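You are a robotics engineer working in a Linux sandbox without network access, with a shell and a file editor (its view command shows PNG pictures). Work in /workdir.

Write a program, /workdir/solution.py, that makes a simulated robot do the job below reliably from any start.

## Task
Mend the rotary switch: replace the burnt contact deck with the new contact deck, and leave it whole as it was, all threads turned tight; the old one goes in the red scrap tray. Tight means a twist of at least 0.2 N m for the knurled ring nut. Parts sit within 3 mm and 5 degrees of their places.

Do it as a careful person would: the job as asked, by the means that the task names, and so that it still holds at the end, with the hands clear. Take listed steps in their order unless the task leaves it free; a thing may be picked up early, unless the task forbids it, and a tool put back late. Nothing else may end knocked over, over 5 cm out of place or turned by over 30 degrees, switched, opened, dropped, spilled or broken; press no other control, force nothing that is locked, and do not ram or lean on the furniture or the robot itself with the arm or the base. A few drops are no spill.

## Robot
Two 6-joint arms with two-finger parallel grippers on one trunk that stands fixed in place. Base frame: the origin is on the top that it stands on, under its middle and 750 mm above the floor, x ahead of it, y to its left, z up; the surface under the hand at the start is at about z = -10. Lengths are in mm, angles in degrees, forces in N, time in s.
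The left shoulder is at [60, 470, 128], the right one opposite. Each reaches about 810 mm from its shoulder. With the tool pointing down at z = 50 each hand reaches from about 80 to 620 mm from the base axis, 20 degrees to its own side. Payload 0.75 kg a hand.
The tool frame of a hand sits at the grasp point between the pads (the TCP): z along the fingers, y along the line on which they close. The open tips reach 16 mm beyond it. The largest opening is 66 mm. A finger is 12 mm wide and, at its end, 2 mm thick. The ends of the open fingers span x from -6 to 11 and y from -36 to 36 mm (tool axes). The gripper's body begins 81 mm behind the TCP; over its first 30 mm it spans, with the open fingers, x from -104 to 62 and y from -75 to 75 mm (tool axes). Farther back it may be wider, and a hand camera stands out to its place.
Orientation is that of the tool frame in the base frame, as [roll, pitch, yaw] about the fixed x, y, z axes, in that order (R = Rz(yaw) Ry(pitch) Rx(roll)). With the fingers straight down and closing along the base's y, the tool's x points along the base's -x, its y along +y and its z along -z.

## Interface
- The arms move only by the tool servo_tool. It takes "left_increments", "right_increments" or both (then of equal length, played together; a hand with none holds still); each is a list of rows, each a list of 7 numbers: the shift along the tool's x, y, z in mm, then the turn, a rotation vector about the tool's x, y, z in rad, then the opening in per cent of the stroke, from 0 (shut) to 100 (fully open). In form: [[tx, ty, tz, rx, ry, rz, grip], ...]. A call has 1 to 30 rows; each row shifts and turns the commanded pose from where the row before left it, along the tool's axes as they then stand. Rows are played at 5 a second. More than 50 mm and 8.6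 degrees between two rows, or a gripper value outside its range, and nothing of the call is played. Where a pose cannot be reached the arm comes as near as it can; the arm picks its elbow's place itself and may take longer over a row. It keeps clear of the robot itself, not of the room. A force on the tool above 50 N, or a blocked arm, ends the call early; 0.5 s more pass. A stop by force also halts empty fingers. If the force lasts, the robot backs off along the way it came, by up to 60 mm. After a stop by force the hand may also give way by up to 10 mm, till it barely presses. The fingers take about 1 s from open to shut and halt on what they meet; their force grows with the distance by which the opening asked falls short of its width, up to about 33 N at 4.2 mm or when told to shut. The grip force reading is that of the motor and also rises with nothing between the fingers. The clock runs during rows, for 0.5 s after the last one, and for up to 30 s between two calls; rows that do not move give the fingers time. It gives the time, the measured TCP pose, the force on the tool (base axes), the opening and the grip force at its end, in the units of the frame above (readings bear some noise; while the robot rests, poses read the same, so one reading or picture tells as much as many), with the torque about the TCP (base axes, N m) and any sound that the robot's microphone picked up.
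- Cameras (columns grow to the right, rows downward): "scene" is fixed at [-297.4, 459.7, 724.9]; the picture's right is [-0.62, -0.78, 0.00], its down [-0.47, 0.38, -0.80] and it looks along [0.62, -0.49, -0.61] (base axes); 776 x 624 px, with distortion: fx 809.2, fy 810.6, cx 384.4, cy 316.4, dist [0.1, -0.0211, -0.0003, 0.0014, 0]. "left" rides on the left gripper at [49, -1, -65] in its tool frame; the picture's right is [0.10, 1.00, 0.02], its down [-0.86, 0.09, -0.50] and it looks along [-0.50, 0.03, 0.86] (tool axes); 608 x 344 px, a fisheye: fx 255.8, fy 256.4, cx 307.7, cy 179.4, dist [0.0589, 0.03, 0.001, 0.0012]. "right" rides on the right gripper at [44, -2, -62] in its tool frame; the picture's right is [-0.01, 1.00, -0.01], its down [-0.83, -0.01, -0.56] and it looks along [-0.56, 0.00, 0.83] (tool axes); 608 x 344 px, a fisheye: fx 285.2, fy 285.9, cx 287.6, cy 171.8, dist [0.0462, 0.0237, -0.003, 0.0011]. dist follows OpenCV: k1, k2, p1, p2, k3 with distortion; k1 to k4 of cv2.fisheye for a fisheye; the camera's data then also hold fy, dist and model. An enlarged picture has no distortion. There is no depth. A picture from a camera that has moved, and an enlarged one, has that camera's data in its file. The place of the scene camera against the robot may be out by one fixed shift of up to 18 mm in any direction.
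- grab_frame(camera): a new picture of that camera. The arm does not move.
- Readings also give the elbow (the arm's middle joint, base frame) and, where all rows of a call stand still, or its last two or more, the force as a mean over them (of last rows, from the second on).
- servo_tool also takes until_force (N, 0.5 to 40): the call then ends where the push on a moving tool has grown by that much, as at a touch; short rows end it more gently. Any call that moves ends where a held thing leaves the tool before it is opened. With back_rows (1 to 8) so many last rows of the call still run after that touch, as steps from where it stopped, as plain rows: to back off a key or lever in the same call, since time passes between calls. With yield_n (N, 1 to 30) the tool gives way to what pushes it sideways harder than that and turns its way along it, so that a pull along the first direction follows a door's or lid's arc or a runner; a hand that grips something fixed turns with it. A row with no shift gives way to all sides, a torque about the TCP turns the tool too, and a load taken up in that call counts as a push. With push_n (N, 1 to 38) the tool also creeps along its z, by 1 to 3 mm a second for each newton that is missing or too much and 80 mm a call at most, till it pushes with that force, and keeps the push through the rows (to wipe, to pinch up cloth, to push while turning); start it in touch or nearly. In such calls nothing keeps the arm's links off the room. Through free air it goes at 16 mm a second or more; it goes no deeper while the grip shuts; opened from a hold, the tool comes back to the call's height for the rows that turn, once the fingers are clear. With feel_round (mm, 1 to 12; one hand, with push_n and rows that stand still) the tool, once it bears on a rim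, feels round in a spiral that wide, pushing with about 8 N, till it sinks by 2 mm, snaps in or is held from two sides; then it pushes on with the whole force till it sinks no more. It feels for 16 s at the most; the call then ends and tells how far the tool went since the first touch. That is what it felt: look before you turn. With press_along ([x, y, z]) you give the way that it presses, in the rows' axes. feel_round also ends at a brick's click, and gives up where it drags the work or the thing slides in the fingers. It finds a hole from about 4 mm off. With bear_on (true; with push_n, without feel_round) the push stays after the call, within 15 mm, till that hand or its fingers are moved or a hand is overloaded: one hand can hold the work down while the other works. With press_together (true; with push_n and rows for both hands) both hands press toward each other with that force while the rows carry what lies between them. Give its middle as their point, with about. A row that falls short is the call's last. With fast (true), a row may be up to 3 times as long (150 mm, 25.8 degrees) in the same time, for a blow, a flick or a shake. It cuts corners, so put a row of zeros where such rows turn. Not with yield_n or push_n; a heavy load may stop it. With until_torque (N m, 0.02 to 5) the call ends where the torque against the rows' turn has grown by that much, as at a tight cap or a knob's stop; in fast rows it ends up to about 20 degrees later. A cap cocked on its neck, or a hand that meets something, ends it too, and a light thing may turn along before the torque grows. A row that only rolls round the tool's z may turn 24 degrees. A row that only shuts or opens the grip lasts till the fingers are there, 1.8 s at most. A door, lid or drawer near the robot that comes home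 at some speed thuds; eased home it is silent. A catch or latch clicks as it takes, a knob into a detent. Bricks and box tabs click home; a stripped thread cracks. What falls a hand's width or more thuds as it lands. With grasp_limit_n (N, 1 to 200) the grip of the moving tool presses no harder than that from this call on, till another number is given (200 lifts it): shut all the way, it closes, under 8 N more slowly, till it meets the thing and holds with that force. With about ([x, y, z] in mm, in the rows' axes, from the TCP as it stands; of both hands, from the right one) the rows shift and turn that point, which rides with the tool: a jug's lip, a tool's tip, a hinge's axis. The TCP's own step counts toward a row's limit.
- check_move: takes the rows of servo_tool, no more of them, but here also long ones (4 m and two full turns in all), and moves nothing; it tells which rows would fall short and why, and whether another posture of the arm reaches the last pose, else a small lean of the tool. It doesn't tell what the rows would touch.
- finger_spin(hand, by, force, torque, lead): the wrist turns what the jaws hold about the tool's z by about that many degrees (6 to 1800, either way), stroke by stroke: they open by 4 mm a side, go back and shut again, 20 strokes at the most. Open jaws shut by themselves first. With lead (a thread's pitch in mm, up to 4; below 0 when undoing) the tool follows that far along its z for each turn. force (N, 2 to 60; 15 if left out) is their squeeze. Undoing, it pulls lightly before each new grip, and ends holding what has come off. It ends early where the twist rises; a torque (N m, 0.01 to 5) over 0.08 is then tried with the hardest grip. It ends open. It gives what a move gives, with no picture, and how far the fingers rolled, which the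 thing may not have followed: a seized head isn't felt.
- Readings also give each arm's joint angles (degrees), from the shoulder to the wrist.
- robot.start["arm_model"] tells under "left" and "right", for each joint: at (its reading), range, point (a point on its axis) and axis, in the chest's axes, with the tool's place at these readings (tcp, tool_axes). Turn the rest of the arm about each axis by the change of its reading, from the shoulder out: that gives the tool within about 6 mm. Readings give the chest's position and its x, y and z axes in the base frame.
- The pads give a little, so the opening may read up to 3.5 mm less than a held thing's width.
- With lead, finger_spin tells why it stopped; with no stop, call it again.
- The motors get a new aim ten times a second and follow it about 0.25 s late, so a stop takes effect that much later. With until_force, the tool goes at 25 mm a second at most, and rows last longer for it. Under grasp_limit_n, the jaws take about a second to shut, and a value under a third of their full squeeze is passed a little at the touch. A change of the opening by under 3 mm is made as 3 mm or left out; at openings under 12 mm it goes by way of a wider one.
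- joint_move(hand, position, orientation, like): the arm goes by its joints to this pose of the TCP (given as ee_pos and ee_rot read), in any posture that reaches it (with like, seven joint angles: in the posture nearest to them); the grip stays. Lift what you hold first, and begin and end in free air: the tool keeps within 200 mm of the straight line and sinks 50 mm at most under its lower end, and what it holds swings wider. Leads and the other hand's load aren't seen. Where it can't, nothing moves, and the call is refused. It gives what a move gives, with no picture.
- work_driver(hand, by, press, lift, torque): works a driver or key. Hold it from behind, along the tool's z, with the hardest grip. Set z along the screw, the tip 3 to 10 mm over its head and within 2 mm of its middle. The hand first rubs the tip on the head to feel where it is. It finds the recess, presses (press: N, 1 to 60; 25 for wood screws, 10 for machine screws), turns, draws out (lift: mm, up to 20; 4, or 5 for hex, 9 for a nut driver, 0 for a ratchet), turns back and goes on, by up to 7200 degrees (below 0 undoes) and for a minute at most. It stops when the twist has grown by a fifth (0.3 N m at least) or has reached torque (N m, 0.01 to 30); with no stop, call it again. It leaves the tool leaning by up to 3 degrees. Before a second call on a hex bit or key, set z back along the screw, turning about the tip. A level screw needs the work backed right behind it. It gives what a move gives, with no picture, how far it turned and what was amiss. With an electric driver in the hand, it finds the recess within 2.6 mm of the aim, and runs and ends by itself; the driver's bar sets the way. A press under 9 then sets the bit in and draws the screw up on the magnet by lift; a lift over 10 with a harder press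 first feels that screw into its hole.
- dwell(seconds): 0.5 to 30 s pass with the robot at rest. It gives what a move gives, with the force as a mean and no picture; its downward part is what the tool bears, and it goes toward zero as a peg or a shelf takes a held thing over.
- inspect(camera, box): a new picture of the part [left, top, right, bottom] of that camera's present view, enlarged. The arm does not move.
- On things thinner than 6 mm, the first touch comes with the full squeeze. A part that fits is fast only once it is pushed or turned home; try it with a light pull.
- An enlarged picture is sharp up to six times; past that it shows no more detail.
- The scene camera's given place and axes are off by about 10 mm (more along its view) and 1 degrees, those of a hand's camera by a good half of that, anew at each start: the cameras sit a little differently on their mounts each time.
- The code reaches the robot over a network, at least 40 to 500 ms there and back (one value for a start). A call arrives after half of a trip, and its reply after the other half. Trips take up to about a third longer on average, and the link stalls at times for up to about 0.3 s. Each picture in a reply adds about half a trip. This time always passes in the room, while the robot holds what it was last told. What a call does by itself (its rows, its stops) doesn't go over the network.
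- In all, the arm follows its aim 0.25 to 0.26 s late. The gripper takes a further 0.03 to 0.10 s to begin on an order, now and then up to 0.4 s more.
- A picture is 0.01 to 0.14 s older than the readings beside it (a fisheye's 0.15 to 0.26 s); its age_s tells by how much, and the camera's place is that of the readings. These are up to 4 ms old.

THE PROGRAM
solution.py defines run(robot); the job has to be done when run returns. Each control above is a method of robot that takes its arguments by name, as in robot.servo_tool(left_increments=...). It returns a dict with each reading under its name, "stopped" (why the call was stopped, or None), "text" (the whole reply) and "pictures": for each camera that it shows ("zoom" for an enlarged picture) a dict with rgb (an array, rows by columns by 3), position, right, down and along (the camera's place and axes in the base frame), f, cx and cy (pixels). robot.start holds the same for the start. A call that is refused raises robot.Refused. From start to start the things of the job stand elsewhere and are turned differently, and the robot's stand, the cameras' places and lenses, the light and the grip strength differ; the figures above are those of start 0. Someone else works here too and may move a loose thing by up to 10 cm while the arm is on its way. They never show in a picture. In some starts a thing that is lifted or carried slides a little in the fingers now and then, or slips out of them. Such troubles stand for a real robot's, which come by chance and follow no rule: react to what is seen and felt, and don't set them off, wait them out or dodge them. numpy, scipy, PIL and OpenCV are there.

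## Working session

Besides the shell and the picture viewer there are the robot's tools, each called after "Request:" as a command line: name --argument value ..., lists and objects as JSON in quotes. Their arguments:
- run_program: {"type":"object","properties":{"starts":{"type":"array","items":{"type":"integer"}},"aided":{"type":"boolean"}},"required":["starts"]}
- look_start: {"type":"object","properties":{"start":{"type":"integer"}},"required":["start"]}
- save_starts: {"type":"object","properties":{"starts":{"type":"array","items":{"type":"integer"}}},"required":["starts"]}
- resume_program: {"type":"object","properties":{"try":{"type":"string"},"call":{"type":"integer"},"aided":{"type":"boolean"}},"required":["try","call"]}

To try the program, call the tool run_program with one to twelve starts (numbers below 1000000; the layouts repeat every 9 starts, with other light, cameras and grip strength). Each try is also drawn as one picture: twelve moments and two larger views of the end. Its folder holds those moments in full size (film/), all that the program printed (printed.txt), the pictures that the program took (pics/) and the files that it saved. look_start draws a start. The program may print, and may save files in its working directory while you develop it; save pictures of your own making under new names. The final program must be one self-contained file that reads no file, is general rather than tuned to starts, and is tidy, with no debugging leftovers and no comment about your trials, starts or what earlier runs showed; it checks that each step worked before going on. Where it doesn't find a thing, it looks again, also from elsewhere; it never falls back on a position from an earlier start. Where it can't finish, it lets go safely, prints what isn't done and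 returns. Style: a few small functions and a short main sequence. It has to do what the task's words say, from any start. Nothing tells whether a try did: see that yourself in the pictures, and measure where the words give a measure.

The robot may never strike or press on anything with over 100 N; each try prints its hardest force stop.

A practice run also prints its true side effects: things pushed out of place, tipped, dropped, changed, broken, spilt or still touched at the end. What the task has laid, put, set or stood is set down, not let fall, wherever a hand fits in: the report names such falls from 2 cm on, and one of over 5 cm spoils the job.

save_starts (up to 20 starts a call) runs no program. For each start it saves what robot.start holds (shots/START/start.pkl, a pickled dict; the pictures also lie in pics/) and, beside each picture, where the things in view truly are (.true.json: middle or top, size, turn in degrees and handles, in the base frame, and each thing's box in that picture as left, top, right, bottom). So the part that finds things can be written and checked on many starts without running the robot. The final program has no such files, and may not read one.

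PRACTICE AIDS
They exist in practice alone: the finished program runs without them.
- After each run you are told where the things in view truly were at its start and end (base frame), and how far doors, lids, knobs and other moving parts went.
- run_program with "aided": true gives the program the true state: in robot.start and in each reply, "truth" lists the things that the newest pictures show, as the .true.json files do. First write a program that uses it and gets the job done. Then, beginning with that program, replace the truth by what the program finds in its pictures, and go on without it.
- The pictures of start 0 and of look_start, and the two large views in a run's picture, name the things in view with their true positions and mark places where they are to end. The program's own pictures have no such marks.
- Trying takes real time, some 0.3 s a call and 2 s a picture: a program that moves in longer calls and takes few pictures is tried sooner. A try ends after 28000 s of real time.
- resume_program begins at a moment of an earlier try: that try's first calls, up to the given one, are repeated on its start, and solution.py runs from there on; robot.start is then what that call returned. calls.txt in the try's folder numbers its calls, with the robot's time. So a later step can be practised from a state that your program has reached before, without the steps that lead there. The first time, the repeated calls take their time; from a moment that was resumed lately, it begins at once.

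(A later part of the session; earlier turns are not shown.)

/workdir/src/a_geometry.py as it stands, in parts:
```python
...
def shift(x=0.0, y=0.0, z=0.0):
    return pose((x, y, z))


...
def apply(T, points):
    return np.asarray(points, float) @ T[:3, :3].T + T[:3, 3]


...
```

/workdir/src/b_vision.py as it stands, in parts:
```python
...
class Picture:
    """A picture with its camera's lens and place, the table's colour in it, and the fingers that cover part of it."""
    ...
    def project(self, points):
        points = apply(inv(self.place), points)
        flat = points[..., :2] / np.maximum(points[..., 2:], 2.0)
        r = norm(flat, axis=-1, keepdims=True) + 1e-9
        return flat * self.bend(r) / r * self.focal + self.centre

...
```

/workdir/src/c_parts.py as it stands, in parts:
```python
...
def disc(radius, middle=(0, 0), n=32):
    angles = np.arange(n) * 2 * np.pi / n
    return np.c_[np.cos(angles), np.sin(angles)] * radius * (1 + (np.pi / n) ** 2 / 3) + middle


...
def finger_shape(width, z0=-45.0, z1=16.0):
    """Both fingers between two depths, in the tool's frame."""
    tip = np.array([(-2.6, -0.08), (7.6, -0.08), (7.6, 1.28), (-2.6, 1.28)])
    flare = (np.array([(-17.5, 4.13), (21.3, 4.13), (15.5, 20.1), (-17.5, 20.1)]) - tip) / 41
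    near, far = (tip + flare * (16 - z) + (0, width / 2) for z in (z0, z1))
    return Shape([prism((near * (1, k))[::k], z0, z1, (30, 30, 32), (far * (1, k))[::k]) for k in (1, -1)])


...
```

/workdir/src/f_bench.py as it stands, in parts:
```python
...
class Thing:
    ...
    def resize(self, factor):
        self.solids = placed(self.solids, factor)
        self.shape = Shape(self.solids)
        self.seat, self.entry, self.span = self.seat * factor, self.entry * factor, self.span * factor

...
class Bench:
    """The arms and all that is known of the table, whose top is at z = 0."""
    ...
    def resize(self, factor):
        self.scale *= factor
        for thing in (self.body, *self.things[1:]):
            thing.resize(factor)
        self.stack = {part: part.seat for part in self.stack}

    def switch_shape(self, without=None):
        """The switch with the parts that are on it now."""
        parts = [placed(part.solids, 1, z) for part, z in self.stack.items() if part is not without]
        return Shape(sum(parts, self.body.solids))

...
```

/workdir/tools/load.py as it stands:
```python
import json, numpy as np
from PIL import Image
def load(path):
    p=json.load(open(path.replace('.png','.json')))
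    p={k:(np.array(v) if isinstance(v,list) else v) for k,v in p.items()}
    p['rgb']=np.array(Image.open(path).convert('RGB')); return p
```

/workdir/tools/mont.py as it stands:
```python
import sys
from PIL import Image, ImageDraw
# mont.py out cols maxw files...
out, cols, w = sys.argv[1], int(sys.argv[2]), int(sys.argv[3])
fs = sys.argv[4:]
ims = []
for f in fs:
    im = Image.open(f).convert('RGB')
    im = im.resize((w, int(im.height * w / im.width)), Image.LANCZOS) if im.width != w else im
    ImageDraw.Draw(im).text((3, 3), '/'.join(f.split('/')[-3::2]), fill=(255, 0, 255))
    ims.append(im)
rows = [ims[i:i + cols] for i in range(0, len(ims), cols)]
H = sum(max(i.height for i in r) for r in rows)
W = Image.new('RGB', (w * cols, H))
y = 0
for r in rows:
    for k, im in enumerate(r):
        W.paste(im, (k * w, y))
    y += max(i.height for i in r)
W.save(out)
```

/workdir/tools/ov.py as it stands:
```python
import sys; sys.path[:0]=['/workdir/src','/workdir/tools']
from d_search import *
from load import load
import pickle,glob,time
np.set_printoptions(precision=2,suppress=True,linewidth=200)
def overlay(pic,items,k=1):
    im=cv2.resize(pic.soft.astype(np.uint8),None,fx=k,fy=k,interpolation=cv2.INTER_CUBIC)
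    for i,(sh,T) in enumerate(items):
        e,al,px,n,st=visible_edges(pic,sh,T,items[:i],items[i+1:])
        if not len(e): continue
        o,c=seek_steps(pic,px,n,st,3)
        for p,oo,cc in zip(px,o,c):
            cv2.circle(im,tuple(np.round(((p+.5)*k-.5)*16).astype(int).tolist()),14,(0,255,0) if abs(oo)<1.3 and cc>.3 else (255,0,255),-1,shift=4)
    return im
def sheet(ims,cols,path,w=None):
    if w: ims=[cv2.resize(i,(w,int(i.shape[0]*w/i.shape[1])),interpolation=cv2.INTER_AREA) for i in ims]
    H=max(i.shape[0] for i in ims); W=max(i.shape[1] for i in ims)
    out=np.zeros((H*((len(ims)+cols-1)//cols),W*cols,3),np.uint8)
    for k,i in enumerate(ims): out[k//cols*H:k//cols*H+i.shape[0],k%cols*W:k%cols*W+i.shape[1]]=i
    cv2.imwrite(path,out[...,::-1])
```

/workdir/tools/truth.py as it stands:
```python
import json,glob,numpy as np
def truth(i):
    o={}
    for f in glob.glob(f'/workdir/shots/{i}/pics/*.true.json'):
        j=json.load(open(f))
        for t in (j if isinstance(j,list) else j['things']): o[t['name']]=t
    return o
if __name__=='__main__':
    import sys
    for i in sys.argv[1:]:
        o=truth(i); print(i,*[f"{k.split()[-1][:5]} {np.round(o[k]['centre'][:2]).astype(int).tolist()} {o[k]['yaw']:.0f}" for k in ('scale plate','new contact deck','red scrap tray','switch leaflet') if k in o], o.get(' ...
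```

Request:
run_program --starts '[9,11]' --aided true

```text
start 9: the program ran to its end; ended at 826 s after 676 calls; force stops 0; side effects: none; picture: runs/020_start9/film.png
truly, at the start (base frame, mm): new contact deck middle [193.0, -26.0, -2.0], turned -24.0 degrees; scale plate middle [300.0, 106.0, 60.0], turned -82.0 degrees; knurled ring nut middle [300.0, 106.0, 71.0], turned -3.0 degrees; pointer knob middle [301.0, 106.0, 90.0], turned -82.0 degrees; burnt contact deck middle [300.0, 106.0, 48.0], turned -82.0 degrees; red scrap tray top [287.0, -186.0, -6.0], turned -86.0 degrees; switch leaflet middle [494.0, 223.0, 114.0], turned -85.0 degrees; red scrap tray middle [287.0, -186.0, 1.0], turned -86.0 degrees
truly, at the end (base frame, mm): new contact deck middle [301.0, 106.0, 48.0], turned -82.0 degrees; scale plate middle [300.0, 106.0, 60.0], turned -82.0 degrees; knurled ring nut middle [300.0, 106.0, 70.0], turned 27.0 degrees; pointer knob middle [301.0, 106.0, 90.0], turned -82.0 degrees; burnt contact deck middle [285.0, -186.0, 2.0], turned -87.0 degrees; red scrap tray top [287.0, -186.0, -6.0], turned -86.0 degrees; red scrap tray middle [287.0, -186.0, 1.0], turned -86.0 degrees; switch leaflet middle [494.0, 223.0, 114.0], turned -85.0 degrees

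start 11: the program ran to its end; ended at 927 s after 606 calls; force stops 0; side effects: none; picture: runs/020_start11/film.png
truly, at the start (base frame, mm): new contact deck middle [242.0, -172.0, -1.0], turned -74.0 degrees; scale plate middle [307.0, -19.0, 60.0], turned -104.0 degrees; knurled ring nut middle [307.0, -19.0, 70.0], turned -162.0 degrees; pointer knob middle [308.0, -19.0, 89.0], turned -104.0 degrees; burnt contact deck middle [307.0, -19.0, 48.0], turned -104.0 degrees; red scrap tray top [246.0, -361.0, -5.0], turned -79.0 degrees; red scrap tray middle [246.0, -361.0, 2.0], turned -79.0 degrees; switch leaflet middle [533.0, 47.0, 132.0], turned -95.0 degrees
truly, at the end (base frame, mm): new contact deck middle [307.0, -19.0, 48.0], turned -104.0 degrees; scale plate middle [307.0, -19.0, 60.0], turned -104.0 degrees; knurled ring nut middle [307.0, -19.0, 69.0], turned 135.0 degrees; pointer knob middle [158.0, -101.0, 4.0], turned -100.0 degrees; burnt contact deck middle [244.0, -360.0, 3.0], turned -169.0 degrees; red scrap tray top [246.0, -361.0, -5.0], turned -79.0 degrees; red scrap tray middle [246.0, -361.0, 2.0], turned -79.0 degrees; switch leaflet middle [533.0, 47.0, 132.0], turned -95.0 degrees
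Not done: stopped in row 9 (right hand): the held thing left the tool; the commanded pose is now the measured one
```

```bash
cd /workdir; for r in runs/020*; do echo $r; grep -v '^     ' $r/log.txt | cut -c1-170; done
```

```text
runs/020_start11
mount 0.99 [-5.13 -0.41  7.24]
mount 0.77 [-9.93 -7.41  9.27]
seek switch 0.0 None None
seek switch 0.86 left [ 296.32  -24.18   -3.2    -0.02   -0.06 -108.03]
  switch 0.84 [-1.49 15.62 -9.84 -0.03 -1.18  0.69]
  switch 0.76 [-0.62 -2.54  0.53  0.2   0.22 -0.16]
  switch 0.7 [-1.42  1.52  1.57  0.37 -0.04  0.04]
  switch 0.74 [0.71 2.95 1.33 0.22 0.04 0.01]
  switch 0.77 [ 1.9  -1.67  0.71  0.21  0.25 -0.07]
  switch 0.83 [-0.25 -0.34  1.    0.35  0.06 -0.08]
measure 1.01 3.53 [0.29 0.22 0.27 0.2  0.29]
  switch 0.84 [ 0.1  -0.9   4.6  -0.01  0.    0.  ]
  switch 0.88 [-0.42 -2.32  1.2   1.49  0.22 -2.73]
seek new deck 0.88 right [ 242.71 -175.56    1.53    0.03    0.08  -74.45]
seek scrap tray 0.85 left [ 248.59 -348.67   -1.23    0.04    0.02   99.88]
worker right [ 312.    -23.57    0.     -0.     -0.   -103.81] [array([ 6.33, -1.06,  8.09,  0.19,  1.52,  2.73]), array([ 1.28, -0.35, 10.16,  1.16, -0.01,  3.61])]
STEP take_off knob
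pick right knob 90 [ 312.    -23.57   83.43   -0.     -0.   -103.81]
  switch 0.83 [-0.07  0.22  0.21  0.05  0.03  0.02]
  switch 0.79 [ 0.22  0.37  0.07  0.21 -0.08  0.01]
  switch 0.82 [-0.3  -0.29 -0.16 -0.1   0.07  0.04]
  gripped 12.2 12.49 [-0.16  0.56 -1.29 -0.1   0.13  0.14]
  held knob 0.6 moved [-0.31  0.39 -0.04 -0.44  0.11 -0.46] in tool [ 1.44  0.31 29.24] w 12.2
put_down right knob [ 164. -104.    0.   -0.   -0. -100.]
  held knob 0.76 moved [-0.05 -0.65  0.56 -1.37  0.3   0.18] in tool [ 2.09  0.37 28.68] w 12.0
  touched at [ 2.43  0.44 -1.1  -0.    0.05 -0.19]
STEP take_off ring nut
  switch 0.83 [ 0.    0.04 -0.31 -0.21  0.08 -0.06]
  stroke -0.09 25.3 [-0.7  -0.09 95.13]
  stroke -0.05 25.3 [ 0.24 -0.58 92.63]
  stroke -0.11 25.3 [ 0.92 -1.24 89.93]
  stroke -0.13 25.3 [ 0.43 -0.94 92.83]
  stroke -0.04 25.3 [-0.05 -0.24 93.33]
  stroke -0.01 25.3 [-0.   -0.02 92.33]
  stroke -0.02 25.3 [-0.66 -0.28 93.93]
pick right ring nut 90 [312.   -23.57  76.76   0.     0.   -43.81]
  switch 0.64 [ 0.07 -1.64  0.27 -0.8  -0.06 -0.  ]
  switch 0.6 [ 0.09 -0.15  0.04  0.06  0.2  -0.07]
  gripped 26.5 26.69 [-1.67 -0.29 -3.14 -0.07 -0.3   0.09]
  held ring nut 0.42 moved [-0.27  1.14 -0.18 -0.44 -0.07 -0.  ] in tool [-0.81  0.27 15.04] w 26.5
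put_down right ring nut [ 340. -212.    0.    0.    0.  -50.]
  held ring nut 0.5 moved [-0.07  0.99  0.27 -0.18 -0.04 -0.  ] in tool [-1.8   0.34 14.78] w 25.3
  touched at [-0.19 -2.58  2.28  0.27  0.23 -0.32]
STEP take_off scale plate
pick right scale plate 180 [ 312.    -23.57   64.06   -0.     -0.   -103.81]
  switch 0.72 [ 1.64  0.22  0.5   0.95 -1.06 -2.  ]
  switch 0.65 [-0.84  0.4  -0.39  0.09  0.56 -0.  ]
  gripped 53.8 54.39 [-0.29  0.81 -1.7  -0.08 -0.22  0.08]
  held scale plate 0.84 moved [-0.01 -0.46  0.06 -0.72 -0.01  0.03] in tool [ 1.7   0.46 15.74] w 53.8
put_down right scale plate [ 388. -284.    0.   -0.   -0. -110.]
  held scale plate 0.8 moved [ 0.55  0.12 -5.27  0.17 -0.01 -0.65] in tool [ 2.26  0.41 21.  ] w 53.6
  touched at [ 1.25 -2.39  1.84 -0.    0.59  0.24]
STEP discard burnt deck
pick right burnt deck 180 [ 312.    -23.57   48.99   -0.     -0.   -103.81]
  switch 0.6 [-0.18 -1.09 -0.26 -0.88  0.54  1.86]
  switch 0.54 [-0.26 -0.05  0.04 -0.31 -0.01  0.02]
  gripped 44.4 44.93 [ 1.06  0.13 -0.49  0.29  0.05  0.2 ]
  held burnt deck 0.65 moved [-0.34 -0.14  0.36  0.8  -0.94 -0.47] in tool [ 2.72  0.14 18.15] w 44.4
tray 0.62 [-13.76   0.97   3.83   0.3    0.12   1.54]
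put_down right burnt deck [ 249.99 -362.4     4.     -0.     -0.   -168.58]
  held burnt deck 0.59 moved [ 0.07  0.06  0.06  0.34  0.01 -0.09] in tool [ 2.79  0.08 18.08] w 44.4
  touched at [ 2.98 -1.05  1.77 -0.17  0.19  0.12]
STEP put_on new deck
  switch 0.83 [ 0.56  0.12  0.24  0.25 -0.49  0.21]
pick right new deck 180 [ 242.71 -175.56    1.53    0.03    0.08  -74.45]
  look_at new deck 0.88 [ 2.17  2.56 -0.45 -0.3  -0.53  0.12]
  look_at new deck 0.87 [ 0.02  0.06 -0.27 -0.03 -0.05 -0.04]
  gripped 44.6 44.93 [ 0.47 -0.21 -0.35  0.08 -0.01 -0.08]
  held new deck 0.94 moved [-0.67 -0.3   0.2   0.07  0.19 -0.13] in tool [ 1.8   0.3  18.45] w 44.6
  held new deck 0.89 moved [ 0.03 -0.02  0.02 -0.08  0.07 -0.01] in tool [ 1.83  0.31 18.42] w 44.6
  held new deck 0.89 moved [ 0.   -0.    0.   -0.01  0.01 -0.01] in tool [ 1.83  0.31 18.42] w 44.6
  try 0 [0. 0.] [-0.41  0.1  88.12  0.04  0.2  -0.06]
  down [-0.85 -0.27 49.23 -0.06 -0.1   0.03] 48.99 [ 4.1  7.5 15.1]
  seat new deck 0.78 [-0.63 -0.48  1.55  0.66 -0.19  0.06] [-0.4  -0.52 -1.21 -0.68 -0.01  0.04]
STEP put_on scale plate
  switch 0.85 [-0.13  0.01  0.33  0.3  -0.74  0.08]
pick right scale plate 180 [ 385.33 -284.35    1.84    0.57    0.4  -109.76]
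  look_at scale plate 0.8 [ 1.05 -0.74 -0.6  -0.6  -0.17 -2.23]
  look_at scale plate 0.78 [ 0.29  0.55 -0.34 -0.4   0.19  0.05]
  gripped 53.8 54.39 [-1.06 -0.12 -0.43 -0.18  0.16 -0.06]
  held scale plate 0.84 moved [-0.12 -0.37  0.15 -0.29  0.   -0.16] in tool [ 0.82  0.37 16.91] w 53.8
  held scale plate 0.83 moved [ 0.   -0.01 -0.01 -0.03 -0.05  0.03] in tool [ 0.83  0.38 16.92] w 53.8
  held scale plate 0.82 moved [ 0.    0.    0.01 -0.   -0.01 -0.01] in tool [ 0.83  0.38 16.91] w 53.8
  try 0 [0. 0.] [ 0.69 -0.19 86.63 -0.06 -0.18  0.07]
  down [ 0.44  0.2  63.93  0.04  0.02  0.07] 64.06 [ 6.5 11.5 17.4]
  seat scale plate 0.75 [-0.84 -0.7   1.04  0.7  -0.31  0.08] [-0.38 -0.17 -1.6  -0.75  0.78 -0.07]
STEP put_on ring nut
  switch 0.87 [-0.84  2.44 -0.44  0.69  0.65 -0.02]
pick right ring nut 90 [ 337.9  -213.52    2.28    0.36    0.1   -50.32]
  look_at ring nut 0.72 [  -0.96   -2.03    0.47    0.02   -0.12 -150.19]
  look_at ring nut 0.64 [ 0.54  0.34 -0.95 -0.18  0.2   0.24]
  gripped 25.3 26.69 [-0.35  0.1  -0.35  0.15 -0.12  0.34]
  held ring nut 0.52 moved [-0.2   0.42 -0.3  -0.13 -0.09  0.  ] in tool [ 1.23  0.2  17.95] w 25.3
  held ring nut 0.75 moved [-0.15  0.86 -2.55 -0.37  0.06 -0.  ] in tool [ 0.38  0.35 20.49] w 25.3
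  held ring nut 0.71 moved [-0.1   0.14 -0.26 -0.01  0.05 -0.  ] in tool [ 0.24  0.45 20.75] w 25.3
  try 0 [0. 0.] [-0.32  0.52 89.38  0.16  0.25  0.09]
  down [ 0.89  1.72 76.58  0.16  0.05 -0.01] 76.76 [ 6.2 12.2 14.6]
  seat ring nut 0.62 [ 0.75 -0.34  7.56  0.18  0.19  0.06] [-0.22 -0.26 -0.13  0.13  0.   -0.05]
STEP tighten ring nut
  switch 0.81 [ 0.25 -0.01 -0.18 -0.05 -0.04 -0.06]
  stroke 0.05 25.8 [ 0.04 -0.83 93.52]
  stroke 0.11 25.8 [ 0.89 -0.52 91.52]
  stroke 0.04 25.8 [ 1.15 -0.35 92.42]
  stroke 0.06 25.8 [ 1.2  -0.55 91.22]
  stroke 0.06 25.8 [ 0.72 -0.67 93.32]
  stroke 0.14 26.2 [-3.02 -0.97 92.72]
SETBACK stopped in row 8 (right hand): the held thing left the tool; the commanded pose is now the measured one
STEP tighten ring nut
  switch 0.79 [-0.25  0.15  0.26  0.28  0.23  0.02]
SETBACK stopped in row 9 (right hand): the held thing left the tool; the commanded pose is now the measured one
STEP tighten ring nut
  switch 0.79 [ 0.32 -0.21  0.25 -0.04  0.02  0.01]
SETBACK stopped in row 9 (right hand): the held thing left the tool; the commanded pose is now the measured one
STEP tighten ring nut
  switch 0.78 [-0.31 -0.16 -0.23  0.06  0.07  0.01]
  stroke 0.32 20.0 [-10.87  -3.64  94.26]
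SETBACK stopped in row 9 (right hand): the held thing left the tool; the commanded pose is now the measured one
runs/020_start9
mount 0.94 [-5.83 -1.47  6.08]
mount 0.95 [-5.19 -5.36  4.67]
seek switch 0.0 None None
seek switch 0.92 right [292.05 108.27   0.12  -0.05  -0.08 -81.16]
  switch 0.89 [ 2.16 12.93 -6.61  0.61  0.42 -1.69]
  switch 0.75 [-0.81 -0.67  0.3   0.15  0.17 -0.05]
  switch 0.8 [-0.5   0.42  0.57  0.18 -0.02  0.04]
  switch 0.76 [-0.3   0.45  0.58  0.04 -0.08 -0.01]
  switch 0.76 [-0.42 -0.57  0.6  -0.12  0.11 -0.07]
  switch 0.85 [-0.67  0.1   0.38  0.11  0.08 -0.  ]
measure 1.03 0.69 [0.24 0.23 0.13 0.1  0.14]
  switch 0.86 [-0.   -0.05  0.22 -0.   -0.   -0.  ]
  switch 0.82 [-3.41 -5.42 -3.89 -0.19  0.45  1.14]
seek new deck 0.84 right [197.62 -23.17   0.22   0.18   0.05 -23.29]
seek scrap tray 0.75 left [ 284.63 -189.58    0.08   -0.15   -0.01   96.2 ]
worker left [303.21 106.75   0.     0.     0.   -82.16] [array([ 0.24, -0.44, 12.13, -0.6 ,  0.64,  0.69]), array([ 3.26, -0.82,  9.8 , -0.34, -0.23, -1.14])]
STEP take_off knob
pick left knob 90 [303.21 106.75  85.22   0.     0.   -82.16]
  switch 0.85 [ 0.05 -0.09  0.23  0.14 -0.   -0.04]
  switch 0.84 [-0.07 -0.24  0.09 -0.24 -0.01 -0.03]
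  gripped 12.2 12.76 [-0.28 -0.04 -0.91  0.31 -0.02  0.03]
  held knob 0.67 moved [-0.06 -0.29 -0.12 -0.69 -0.   -0.11] in tool [ 2.01  0.06 29.71] w 12.2
put_down left knob [184. 112.   0.  -0.  -0. -90.]
  held knob 0.8 moved [-0.01 -0.22  0.23 -0.28 -0.   -0.03] in tool [ 2.22  0.07 29.48] w 12.2
  touched at [-2.62 -1.02 -0.8  -0.02 -0.18 -0.46]
STEP take_off ring nut
  switch 0.79 [-0.09  0.22 -0.35  0.08  0.05 -0.01]
  stroke -0.02 25.7 [ 0.94 -1.27 93.16]
  stroke -0.05 25.7 [ 0.28 -1.69 95.96]
  stroke -0.09 26.5 [-0.62 -1.66 94.26]
  stroke -0.02 27.0 [ 1.19 -1.71 94.16]
  stroke -0.02 27.0 [ 1.58 -1.76 93.66]
  stroke 0.04 27.3 [ 1.17 -1.81 94.26]
  stroke 0.04 27.0 [ 1.48 -1.75 94.26]
pick left ring nut 90 [ 303.21  106.75   78.41   -0.     -0.   -142.16]
  switch 0.65 [ 1.7  -1.29  0.98  0.33 -0.16 -0.04]
  switch 0.61 [-0.17 -0.02 -0.59 -0.96 -0.    0.06]
  gripped 27.0 27.27 [-0.47  0.09 -2.34 -0.25 -0.21  0.21]
  held ring nut 0.44 moved [ 0.08  0.23  1.66 -0.16  0.03 -0.  ] in tool [ 1.3  -0.08 13.99] w 27.0
put_down left ring nut [ 292.  236.    0.   -0.   -0. -140.]
  held ring nut 0.54 moved [ 0.05 -1.9   2.34 -0.19 -0.04  0.  ] in tool [ 3.2  -0.13 11.64] w 27.0
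  touched at [ 1.32 -1.77  6.21 -0.07  0.03 -0.05]
STEP take_off scale plate
pick left scale plate 0 [303.21 106.75  65.44   0.     0.   -82.16]
  switch 0.71 [ 0.02 -1.08 -0.39 -0.1   0.2  -0.1 ]
  switch 0.59 [ 0.33 -1.    0.51 -0.51  0.13 -2.02]
  gripped 54.9 55.57 [-0.39  0.11 -2.08  0.07 -0.31 -0.36]
  held scale plate 0.94 moved [-1.08 -0.17  0.31  0.66 -0.49  2.47] in tool [ 2.69 -0.17 15.11] w 54.9
put_down left scale plate [204. 208.   0.   0.   0. -80.]
  held scale plate 0.96 moved [ 0.05  0.05 -0.06  0.05 -0.12 -0.03] in tool [ 2.64 -0.12 15.16] w 54.9
  touched at [-2.61  0.04  3.22  0.18 -0.09  0.02]
STEP discard burnt deck
pick left burnt deck 0 [303.21 106.75  50.04   0.     0.   -82.16]
  switch 0.73 [-0.07  1.03 -0.13  0.92 -0.31  1.98]
  switch 0.64 [-0.28  0.12  0.13 -0.03 -0.16 -0.1 ]
  gripped 45.5 45.89 [-0.26  0.1  -0.8   0.05 -0.18  0.35]
  held burnt deck 0.66 moved [-0.09 -0.11  0.31  0.18  0.32 -1.2 ] in tool [ 1.83 -0.11 17.88] w 45.5
put_down left burnt deck [288.  -8.   0.   0.   0. -80.]
  held burnt deck 0.7 moved [ 0.17  0.02 -0.05  0.23 -0.32  0.01] in tool [ 1.67 -0.1  17.93] w 45.2
  touched at [-1.59 -0.8   1.26 -0.59  1.47  0.2 ]
pick right burnt deck 180 [286.94  -6.57   1.26   0.54   1.63 -79.79]
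  look_at burnt deck 0.75 [ 29.12 -14.17  -0.39   0.39  -0.12  -4.38]
  look_at burnt deck 0.77 [ 0.24  0.49  0.74  0.12 -0.79  0.02]
  look_at burnt deck 0.77 [ 0.04 -0.01  0.21  0.18 -0.1   0.06]
  look_at burnt deck 0.74 [-0.11 -0.16 -0.29 -0.06 -0.27  0.05]
  gripped 45.2 45.89 [-0.72 -0.72 -1.82 -0.04  0.08 -0.08]
  held burnt deck 0.72 moved [ 0.09  0.11 -0.37  0.32  0.54 -0.24] in tool [ 1.37 -0.11 17.55] w 45.2
tray 0.59 [ 6.14 -4.08  3.94 -0.16  0.13 -3.51]
put_down right burnt deck [ 288.01 -183.03    4.      0.      0.    -87.31]
  held burnt deck 0.53 moved [ 0.04 -0.03  0.22 -0.09  0.19 -0.06] in tool [ 1.41 -0.07 17.33] w 45.2
  touched at [ 1.24 -1.35  0.69 -0.06  0.08 -0.03]
STEP put_on new deck
  switch 0.94 [ 0.4  -0.34 -0.83 -0.35 -0.32  0.25]
pick left new deck 0 [197.62 -23.17   0.22   0.18   0.05 -23.29]
  look_at new deck 0.92 [ 1.09 -0.88  0.94  0.25 -0.68 -0.46]
  look_at new deck 0.89 [-0.17 -0.59 -0.23  0.05 -0.1  -0.02]
  gripped 45.5 45.89 [-1.43 -0.01 -1.47  0.13  0.07  0.02]
  held new deck 0.96 moved [-0.39 -0.08  0.44 -0.09 -0.02  0.02] in tool [ 0.96 -0.08 17.09] w 45.5
  held new deck 0.87 moved [ 0.05 -0.06 -0.04 -0.23  0.02  0.01] in tool [ 0.91 -0.14 17.13] w 45.5
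  held new deck 0.87 moved [ 0.   -0.    0.   -0.02 -0.01 -0.01] in tool [ 0.91 -0.15 17.12] w 45.5
  try 0 [0. 0.] [-0.96 -0.03 87.33 -0.13  0.18 -0.07]
  down [ 0.38 -0.04 51.13 -0.23  0.08  0.03] 50.04 [ 3.8 -8.4 18.2]
  seat new deck 0.79 [ 0.09  0.1   0.79 -0.01 -0.18  0.  ] [ 0.08 -0.11  0.3  -0.11  0.33 -0.03]
STEP put_on scale plate
  switch 0.86 [ 0.01  0.33  0.7  -0.08  0.46 -0.13]
pick left scale plate 0 [203.59 210.57   3.22   0.09  -0.21 -79.98]
  look_at scale plate 0.83 [ 0.59 -7.41 -2.49  0.11  0.29 -1.56]
  look_at scale plate 0.89 [-0.2  -0.58  0.03  0.11 -0.09 -0.1 ]
  gripped 54.6 55.57 [-0.8   0.27 -0.68  0.09  0.08  0.02]
  held scale plate 0.96 moved [ 0.05 -0.16  0.18 -0.32 -0.11  0.01] in tool [ 1.14 -0.16 16.64] w 54.6
  held scale plate 0.87 moved [-0.03 -0.05  0.   -0.12  0.03 -0.02] in tool [ 1.18 -0.21 16.64] w 54.6
  held scale plate 0.86 moved [-0.02 -0.01  0.03  0.   -0.01  0.02] in tool [ 1.2  -0.21 16.61] w 54.6
  try 0 [0. 0.] [-0.25 -0.12 87.54  0.05  0.15  0.15]
  down [ 0.12 -0.37 66.04  0.05  0.15  0.05] 65.44 [ 2.5 -4.  17.8]
  seat scale plate 0.83 [-0.91 -0.77  0.36  0.25 -0.54 -0.06] [-0.22 -0.25 -0.52  0.06  0.48  0.06]
STEP put_on ring nut
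  switch 0.89 [-1.71  2.54 -0.17  1.06 -0.22  0.08]
pick left ring nut 90 [ 289.85  236.51    6.21    0.01    0.1  -140.05]
  look_at ring nut 0.71 [ 1.55  1.85 -3.32 -0.22  0.13 29.99]
  look_at ring nut 0.65 [ -0.27   0.15  -0.24  -0.01  -0.4  -89.39]
  gripped 27.0 27.27 [-1.02 -0.82 -1.37 -0.15 -0.01  0.14]
  held ring nut 0.52 moved [-0.04 -0.02 -0.01 -0.07 -0.02 -0.  ] in tool [ 1.    0.04 16.64] w 27.0
  held ring nut 0.67 moved [-0.01 -0.05  0.11 -0.03 -0.   -0.  ] in tool [ 1.05  0.04 16.52] w 27.0
  held ring nut 0.65 moved [-0.02  0.13 -0.17  0.15  0.01 -0.  ] in tool [ 0.92  0.07 16.7 ] w 27.0
  try 0 [0. 0.] [ 0.    0.15 89.25  0.18 -0.05 -0.04]
  down [ 0.23 -0.18 82.35  0.18  0.05 -0.04] 78.41 [ 7.  -9.6 17.8]
  held ring nut 0.69 moved [ 0.    0.26 -0.42 -0.1   0.05  0.  ] in tool [ 0.66  0.06 17.12] w 27.0
  try 1 [-0.59  0.54] [-0.53  0.66 89.04 -0.02 -0.11 -0.14]
  down [ 0.28  0.09 81.73  0.08 -0.41 -0.24] 78.41 [ 3.5 -6.4 13.8]
  held ring nut 0.68 moved [-0.02  0.03 -0.06  0.01  0.13  0.  ] in tool [ 0.63  0.08 17.17] w 27.0
  try 2 [ 0.1  -1.13] [-0.15 -1.55 88.68  0.08  0.02 -0.24]
  down [ 1.42 -1.01 87.67  0.18 -0.28 -0.24] 78.41 [ 2.3 -3.9 12.4]
  held ring nut 0.68 moved [-0.02 -0.   -0.01 -0.02  0.1   0.  ] in tool [ 0.63  0.1  17.18] w 26.8
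  try 3 [0.84 1.1 ] [ 0.75  1.22 87.67 -0.04  0.03  0.16]
  down [ 0.3  -0.05 81.67 -0.14 -0.07  0.16] 78.41 [ 0.8 -4.3 18.6]
  held ring nut 0.69 moved [ 0.   -0.1   0.08  0.01  0.06  0.  ] in tool [ 0.74  0.1  17.1 ] w 26.8
  try 4 [-1.58 -0.28] [-1.65 -0.13 87.75  0.07  0.09 -0.04]
  down [ 0.31  0.05 82.05  0.17 -0.32 -0.14] 78.41 [ 6.6 -9.  18.6]
  held ring nut 0.69 moved [-0.05  0.53 -0.66  0.46  0.02 -0.  ] in tool [ 0.2   0.15 17.76] w 26.8
  try 5 [ 1.51 -0.96] [ 1.64 -0.77 88.09 -0.17  0.01  0.16]
  down [ 0.19  0.59 81.29  0.33  0.01 -0.04] 78.41 [ 5.2 -4.4 15.7]
  seat ring nut 0.54 [ 0.65 -1.32 10.87  0.39 -0.01 -0.02] [-0.5  -0.09  0.05 -0.02  0.04  0.04]
STEP tighten ring nut
  switch 0.79 [-0.35  0.06 -0.22  0.07  0.06 -0.02]
  stroke 0.09 26.8 [ 0.92 -0.77 93.87]
  stroke -0.02 26.3 [ 0.61 -0.83 93.87]
  stroke 0.06 26.3 [ 0.5  -0.92 93.67]
  stroke 0.03 27.0 [ 0.5  -0.92 93.57]
  stroke 0.07 27.8 [ 0.14 -1.27 94.27]
  stroke -0.01 28.1 [ 1.09 -0.29 94.57]
  stroke 0.09 28.1 [ 0.03 -1.36 92.67]
  stroke 0.09 26.3 [ 0.99 -0.98 94.27]
  tighten 0.81 0.07 26.3
  tighten 0.81 0.07 26.3
  tighten 1.01 0.13 26.3
  tighten 0.81 0.1 26.3
  tighten 0.91 0.06 26.3
  tighten 0.91 0.04 26.3
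  tighten 0.9 0.09 26.3
  tighten 0.8 0.03 26.3
  tighten 0.7 0.11 26.3
  tighten 0.6 0.08 26.3
  tighten 0.8 0.05 26.3
  tighten 0.7 0.06 26.3
  tighten 0.9 0.06 26.3
  tighten 0.4 0.02 26.3
  tighten 0.5 0.08 26.3
  tighten 0.8 0.09 26.3
  switch 0.79 [-0.13  0.    0.26 -0.07 -0.04  0.04]
  seat ring nut 0.52 [ 0.49 -0.42  3.4   0.05  0.16 -0.05] [-0.01  0.   -0.    0.    0.01  0.  ]
STEP put_on knob
  switch 0.8 [-0.06  0.13  0.02  0.12  0.05  0.04]
pick left knob 90 [182.98 114.62  -0.8   -0.16  -0.13 -90.46]
  look_at knob 0.89 [ 1.1   0.64 -0.12 -0.13  0.06  0.06]
  look_at knob 0.88 [-0.07 -0.23  0.15 -0.99  0.11 -0.  ]
  gripped 12.2 12.76 [-0.59  0.52 -0.7   0.15 -0.02 -0.06]
  held knob 0.78 moved [ 0.1  -0.19  0.19 -0.77  0.08 -0.12] in tool [ 1.59 -0.1  29.61] w 12.2
  held knob 0.63 moved [-0.19 -0.19  0.03 -0.33  0.3  -0.08] in tool [ 1.78  0.09 29.58] w 12.2
  try 0 [0. 0.] [ -0.62   0.35 100.99  -0.19   0.28   0.  ]
  down [ 0.78 -0.06 85.58 -0.09 -0.22 -0.11] 90.22 [ 4.4 -7.8 16.9]
  pushed [ 1.09  0.2  85.48  0.52 -1.42 -0.13] 85.22 [ 0.1  0.7 41.7]
  held knob 0.59 moved [ 0.1  -0.04 -0.34 -0.46  0.09  0.22] in tool [ 1.83 -0.01 29.93] w 12.2
  seat knob 0.82 [ 0.58  0.2   0.94 -0.08  0.32  0.26] [ 0.18 -0.28 -0.31 -0.08 -0.03 -0.03]
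```

```bash
cd /workdir && for r in runs/020_start9 runs/020_start11; do echo $r; grep -E 'picture|STEP|try|stroke' $r/log.txt | sed -E 's/.*(#[0-9]+) picture.*(nut\[[^]]*\][^ ]*).*/\1 \2/; s/picture.*//; s/ +stroke.*/s/; s/ +try ([0-9]+).*/try\1/' | awk '/STEP take_off ring/,/STEP take_off scale/; /STEP put_on ring/,/STEP put_on knob/' | tr '\n' ';' ; echo; done; awk '/STEP tighten/,0' runs/020_start11/log.txt | grep -v glide | grep -B7 -A2 -m1 SETBACK | cut -c1-260
```

```text
runs/020_start9
STEP take_off ring nut;#142 nut[300.0, 106.0, 71.0]-3.0/0;s;s;s;s;s;s;s;#181 nut[300.0, 106.0, 76.0]3.0/0;#184 nut[300.0, 106.0, 76.0]3.0/0;#195 nut[300.0, 108.0, 103.0]2.0/0;#200 nut[291.0, 235.0, 21.0]5.0/1;STEP take_off scale plate;STEP put_on ring nut;#454 nut[288.0, 234.0, -4.0]6.0/0;#460 nut[288.0, 234.0, -4.0]6.0/0;#463 nut[288.0, 234.0, -4.0]6.0/0;#468 nut[290.0, 234.0, 23.0]7.0/1;#473 nut[300.0, 108.0, 104.0]64.0/1;#480 nut[300.0, 108.0, 96.0]64.0/1;try0;#490 nut[301.0, 106.0, 88.0]65.0/0;try1;#502 nut[301.0, 106.0, 89.0]65.0/0;try2;#513 nut[299.0, 104.0, 88.0]65.0/0;try3;#527 nut[300.0, 105.0, 88.0]65.0/0;try4;#538 nut[300.0, 106.0, 87.0]65.0/0;try5;#551 nut[300.0, 106.0, 76.0]66.0/0;STEP tighten ring nut;#555 nut[300.0, 106.0, 76.0]66.0/0;s;s;s;s;s;s;s;s;#615 nut[300.0, 106.0, 70.0]27.0/0;#617 nut[300.0, 106.0, 70.0]27.0/0;STEP put_on knob;
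runs/020_start11
STEP take_off ring nut;#143 nut[307.0, -19.0, 70.0]-162.0/0;s;s;s;s;s;s;s;#197 nut[307.0, -19.0, 74.0]-122.0/0;#200 nut[307.0, -19.0, 74.0]-122.0/0;#215 nut[308.0, -18.0, 101.0]-121.0/0;#220 nut[337.0, -210.0, 24.0]-115.0/1;STEP take_off scale plate;STEP put_on ring nut;#451 nut[334.0, -210.0, -4.0]-118.0/0;#457 nut[334.0, -210.0, -4.0]-118.0/0;#460 nut[334.0, -210.0, -4.0]-118.0/0;#468 nut[335.0, -208.0, 25.0]-118.0/1;#473 nut[308.0, -19.0, 100.0]-172.0/3;#479 nut[307.0, -18.0, 96.0]-172.0/3;try0;#497 nut[307.0, -19.0, 74.0]-172.0/0;STEP tighten ring nut;#501 nut[307.0, -19.0, 74.0]-172.0/0;s;s;s;s;s;s;STEP tighten ring nut;#554 nut[307.0, -19.0, 69.0]170.0/0;STEP tighten ring nut;#567 nut[307.0, -19.0, 69.0]140.0/0;STEP tighten ring nut;#583 nut[307.0, -19.0, 69.0]140.0/0;s;
      #541 r t806.2 n14 [310.6, -19.3, 82.4] [179.6, 0.6, 86.1] F [11.2, 24.2, 3.8] M [-0.19, 0.24, 0.14] w 26.2
  stroke 0.14 26.2 [-3.02 -0.97 92.72]
      #542 r t807.5 n1 [311.8, -22.4, 82.3] [179.8, 1.2, 85.5] F [3.1, 6.9, -1.6] M [0.33, -0.2, 0.01] w 40.2
      #543 r t811.2 n14 [312.4, -23.7, 82.0] [178.7, 0.7, 35.2] F [3.1, 6.9, -0.5] M [-0.19, 0.16, -0.03] w 40.2
      #544 r t812.4 n2 [310.2, -22.4, 82.0] [178.7, 0.7, 35.6] F [-1.0, -4.2, -3.7] M [-0.2, 0.11, 0.02] w 40.2
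      #545 r t814.5 n1 [310.9, -22.9, 81.9] [178.6, 0.6, 35.0] F [-0.3, -3.9, -0.5] M [0.02, 0.08, 0.01] w 26.7
      #546 r t817.6 n14 [321.6, -33.1, 86.7] [-177.3, -1.1, -138.1] F [3.1, 6.4, 1.5] M [-0.08, 0.03, -0.01] w 0.0 stopped in row 8 (right hand): the held thing left the tool; the commanded pose is now the measured one
SETBACK stopped in row 8 (right hand): the held thing left the tool; the commanded pose is now the measured one
STEP tighten ring nut
      #549 r t823.1 n5 [322.9, -29.9, 147.7] [-178.1, -0.4, -138.3] F [-0.7, -0.9, -8.0] M [0.27, -0.24, -0.05] w 0.0
```

```bash
cd /workdir && ls runs/020_start9/pics/*.png | tail -26 | xargs -n1 basename | tr '\n' ' '; ls runs/020_start9/*.pkl | tail -26 | xargs -n1 basename | tr '\n' ' '; python tools/mont.py /tmp/m.png 5 400 $(ls runs/020_start9/pics/*.png | tail -20 | head -15)
```

```text
461_zoom.png 466_zoom.png 469_zoom.png 494_zoom.png 500_zoom.png 507_zoom.png 510_zoom.png 515_zoom.png 520_zoom.png 527_zoom.png 538_zoom.png 550_zoom.png 561_zoom.png 576_zoom.png 587_zoom.png 600_zoom.png 604_zoom.png 667_zoom.png 669_zoom.png 673_zoom.png 679_zoom.png 682_zoom.png 689_zoom.png 694_zoom.png 720_zoom.png 726_zoom.png 0416.pkl 0421.pkl 0424.pkl 0448.pkl 0454.pkl 0460.pkl 0463.pkl 0468.pkl 0473.pkl 0480.pkl 0490.pkl 0502.pkl 0513.pkl 0527.pkl 0538.pkl 0551.pkl 0555.pkl 0615.pkl 0617.pkl 0621.pkl 0627.pkl 0630.pkl 0636.pkl 0641.pkl 0667.pkl 0673.pkl 
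```

View /tmp/m.png

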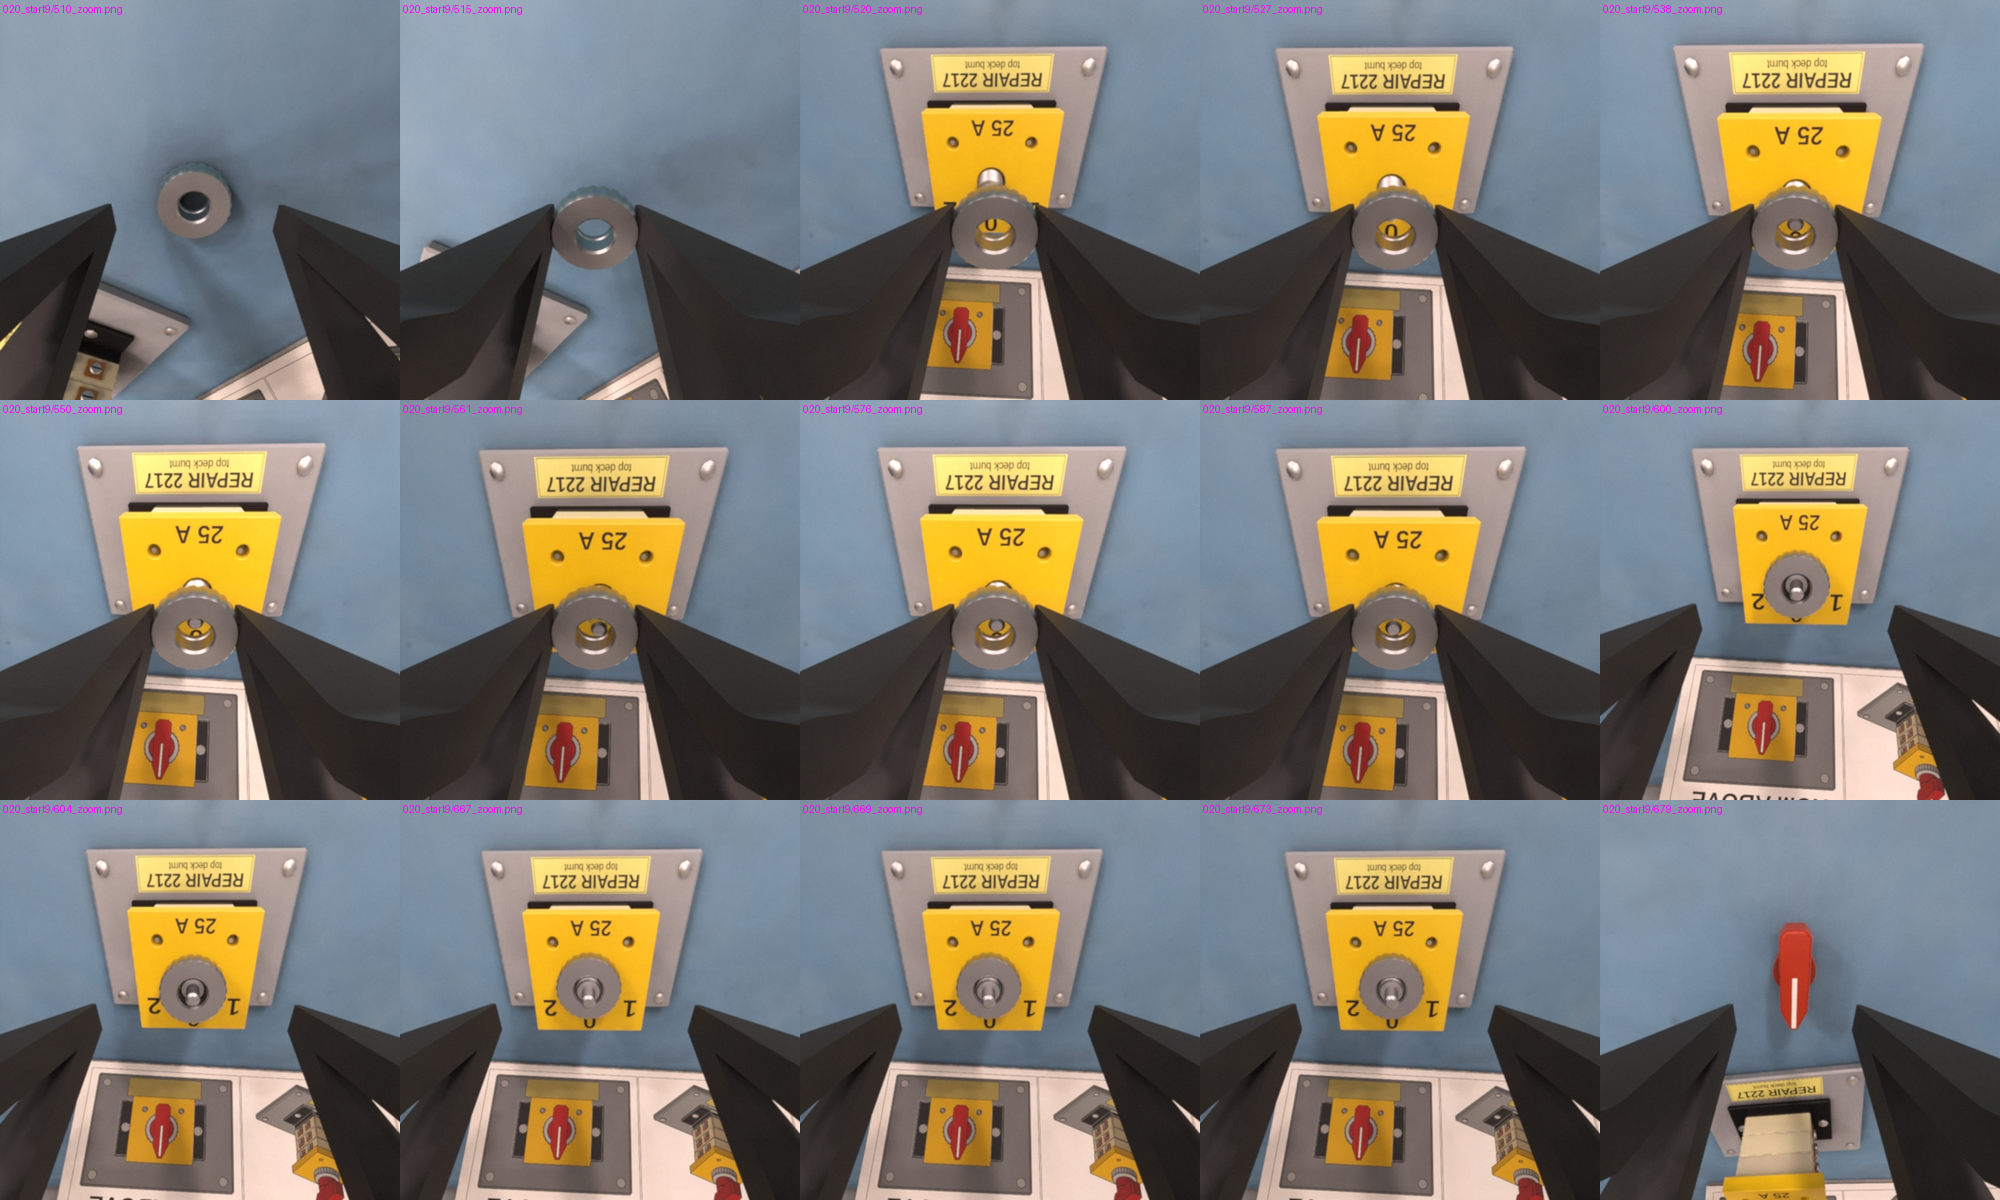

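```bash
cd /workdir
cat >> tools/ov.py <<'E'
from f_bench import *
import re
def frames(run):
    pk=sorted(glob.glob(f'/workdir/runs/{run}/[0-9]*.pkl')); pn=sorted([f for f in glob.glob(f'/workdir/runs/{run}/pics/*.png') if '/000_' not in f and 'scene' not in f],key=lambda f:int(f.split('/')[-1].split('_')[0]))
    return {int(a[-8:-4]):(a,b) for a,b in zip(pk,pn)}
def frame(run,n):
    a,b=frames(run)[n]; d=pickle.load(open(a,'rb')); data=dict(d['meta'],rgb=cv2.imread(b)[...,::-1])
    d['pic']=Picture(data,d['tool']@d['mount'],d['backdrop'],[(finger_shape(d['width']),d['tool'])]); d['png']=b
    l=[l for l in open(f'/workdir/runs/{run}/log.txt') if f'#{n} picture' in l][0]
    d['truth']={m[0]:(np.array(eval(m[1])),float(m[2]),float(m[3])) for m in re.findall(r'(\w+)(\[[^]]*\])([-\d.]+)/([\d.]+)',l)}
    return d
class FakeRobot: start=pickle.load(open('/workdir/shots/0/start.pkl','rb'))
def bench_of(d):
    b=Bench(FakeRobot); b.resize(d['s']); b.switch=d['S']; by={t.name:t for t in b.things}
    b.stack={by[n]:by[n].seat for n in d['stack']}
    for n,P in d['places'].items(): by[n].place=P
    b.by=by; return b
def crop(im,pic,P,k,r):
    c=((pic.project(np.array(P,float))+.5)*k).astype(int); im=np.pad(im,((r,r),(r,r),(0,0))); return im[c[1]:c[1]+2*r,c[0]:c[0]+2*r]
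E
cat > /tmp/n.py <<'E'
import sys; sys.path.insert(0,'/workdir/tools')
from ov import *
ims=[]
for run,ns in (('020_start9',(142,184,555,615)),('020_start11',(143,200,501,567))):
  for n in ns:
    d=frame(run,n); b=bench_of(d); pic=d['pic']; s=b.scale
    z=d['truth']['nut'][0][2]-d['truth']['plat'][0][2]+(63.6+4.2)*s-5.1*s
    _,S=fit(pic,b.switch_shape(b.nut),b.switch,(3,3,3,1,1,1),above=[(b.nut.shape,b.switch@shift(z=z))]); print(run,n,z/s)
    k=4; im=cv2.resize(cv2.imread(d['png'])[...,::-1],None,fx=k,fy=k,interpolation=cv2.INTER_CUBIC)
    for r,h,c in ((13.6,1.2,(255,0,0)),(13.6,9.6,(255,0,255)),(6.5,10.2,(0,255,0))):
        for p in pic.project(apply(S,np.c_[disc(r*s),np.full(32,z+h*s)])): cv2.circle(im,tuple(((p+.5)*k).astype(int).tolist()),2,c,-1)
    ims.append(crop(im,pic,apply(S,(0,0,z+8)),k,240))
sheet(ims,4,'/tmp/o.png')
E
python /tmp/n.py; python - <<'E'
import sys; sys.path.insert(0,'/workdir/tools')
from truth import *
for L in range(9):
    import numpy as np
    a=np.mean([[ (np.mean(truth(i)[k]['foot_top_z'])+truth(i)[k]['centre'][2])/2-truth(i)['new contact deck']['foot_top_z'][0] for k in ('burnt contact deck','scale plate','knurled ring nut','pointer knob')] for i in range(L,58,9) if 'burnt contact deck' in truth(i) and 'knurled ring nut' in truth(i)],0)
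    o=truth(L); print(L,a.round(1),(a/a[1]*67.8).round(1),o['knurled ring nut']['size'],o['pointer knob']['size'],o['scale plate']['size'],round(a[3]/96,3))
E
```

```text
020_start9 142 73.39011530899609
020_start9 184 78.24925863126704
020_start9 555 78.24925863126704
020_start9 615 72.4182866445419
020_start11 143 72.62745539651829
020_start11 200 76.5984375551256
020_start11 501 76.5984375551256
020_start11 567 71.63470985686645
0 [ 57.8  69.8  81.2 100. ] [56.1 67.8 79.  97.2] [29.0, 29.0, 11.0] [21.0, 46.0, 26.0] [56.0, 56.0, 9.0] 1.042
1 [55.8 67.2 78.  96.2] [56.2 67.8 78.6 97. ] [28.0, 28.0, 10.0] [20.0, 44.0, 25.0] [54.0, 54.0, 8.0] 1.003
2 [56.8 68.8 79.  98. ] [56.  67.8 77.9 96.6] [28.0, 28.0, 10.0] [21.0, 45.0, 26.0] [55.0, 55.0, 9.0] 1.021
3 [55.8 67.2 77.  96.2] [56.2 67.8 77.6 97. ] [28.0, 28.0, 10.0] [20.0, 45.0, 25.0] [54.0, 54.0, 8.0] 1.003
4 [ 60.   72.   82.8 103.2] [56.5 67.8 77.9 97.2] [30.0, 30.0, 11.0] [22.0, 48.0, 27.0] [58.0, 58.0, 9.0] 1.076
5 [ 58.   70.   80.8 100. ] [56.2 67.8 78.2 96.9] [29.0, 29.0, 11.0] [21.0, 46.0, 26.0] [56.0, 56.0, 9.0] 1.042
6 [56.  67.8 77.  96.8] [56.  67.8 77.1 96.8] [28.0, 28.0, 10.0] [20.0, 44.0, 25.0] [54.0, 54.0, 8.0] 1.008
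7 [57.2 69.  80.  98.2] [56.3 67.8 78.6 96.5] [28.0, 28.0, 10.0] [21.0, 45.0, 26.0] [55.0, 55.0, 8.0] 1.023
8 [55.2 67.  78.  95.8] [55.9 67.8 78.9 96.9] [28.0, 28.0, 10.0] [20.0, 45.0, 25.0] [54.0, 54.0, 8.0] 0.997
```

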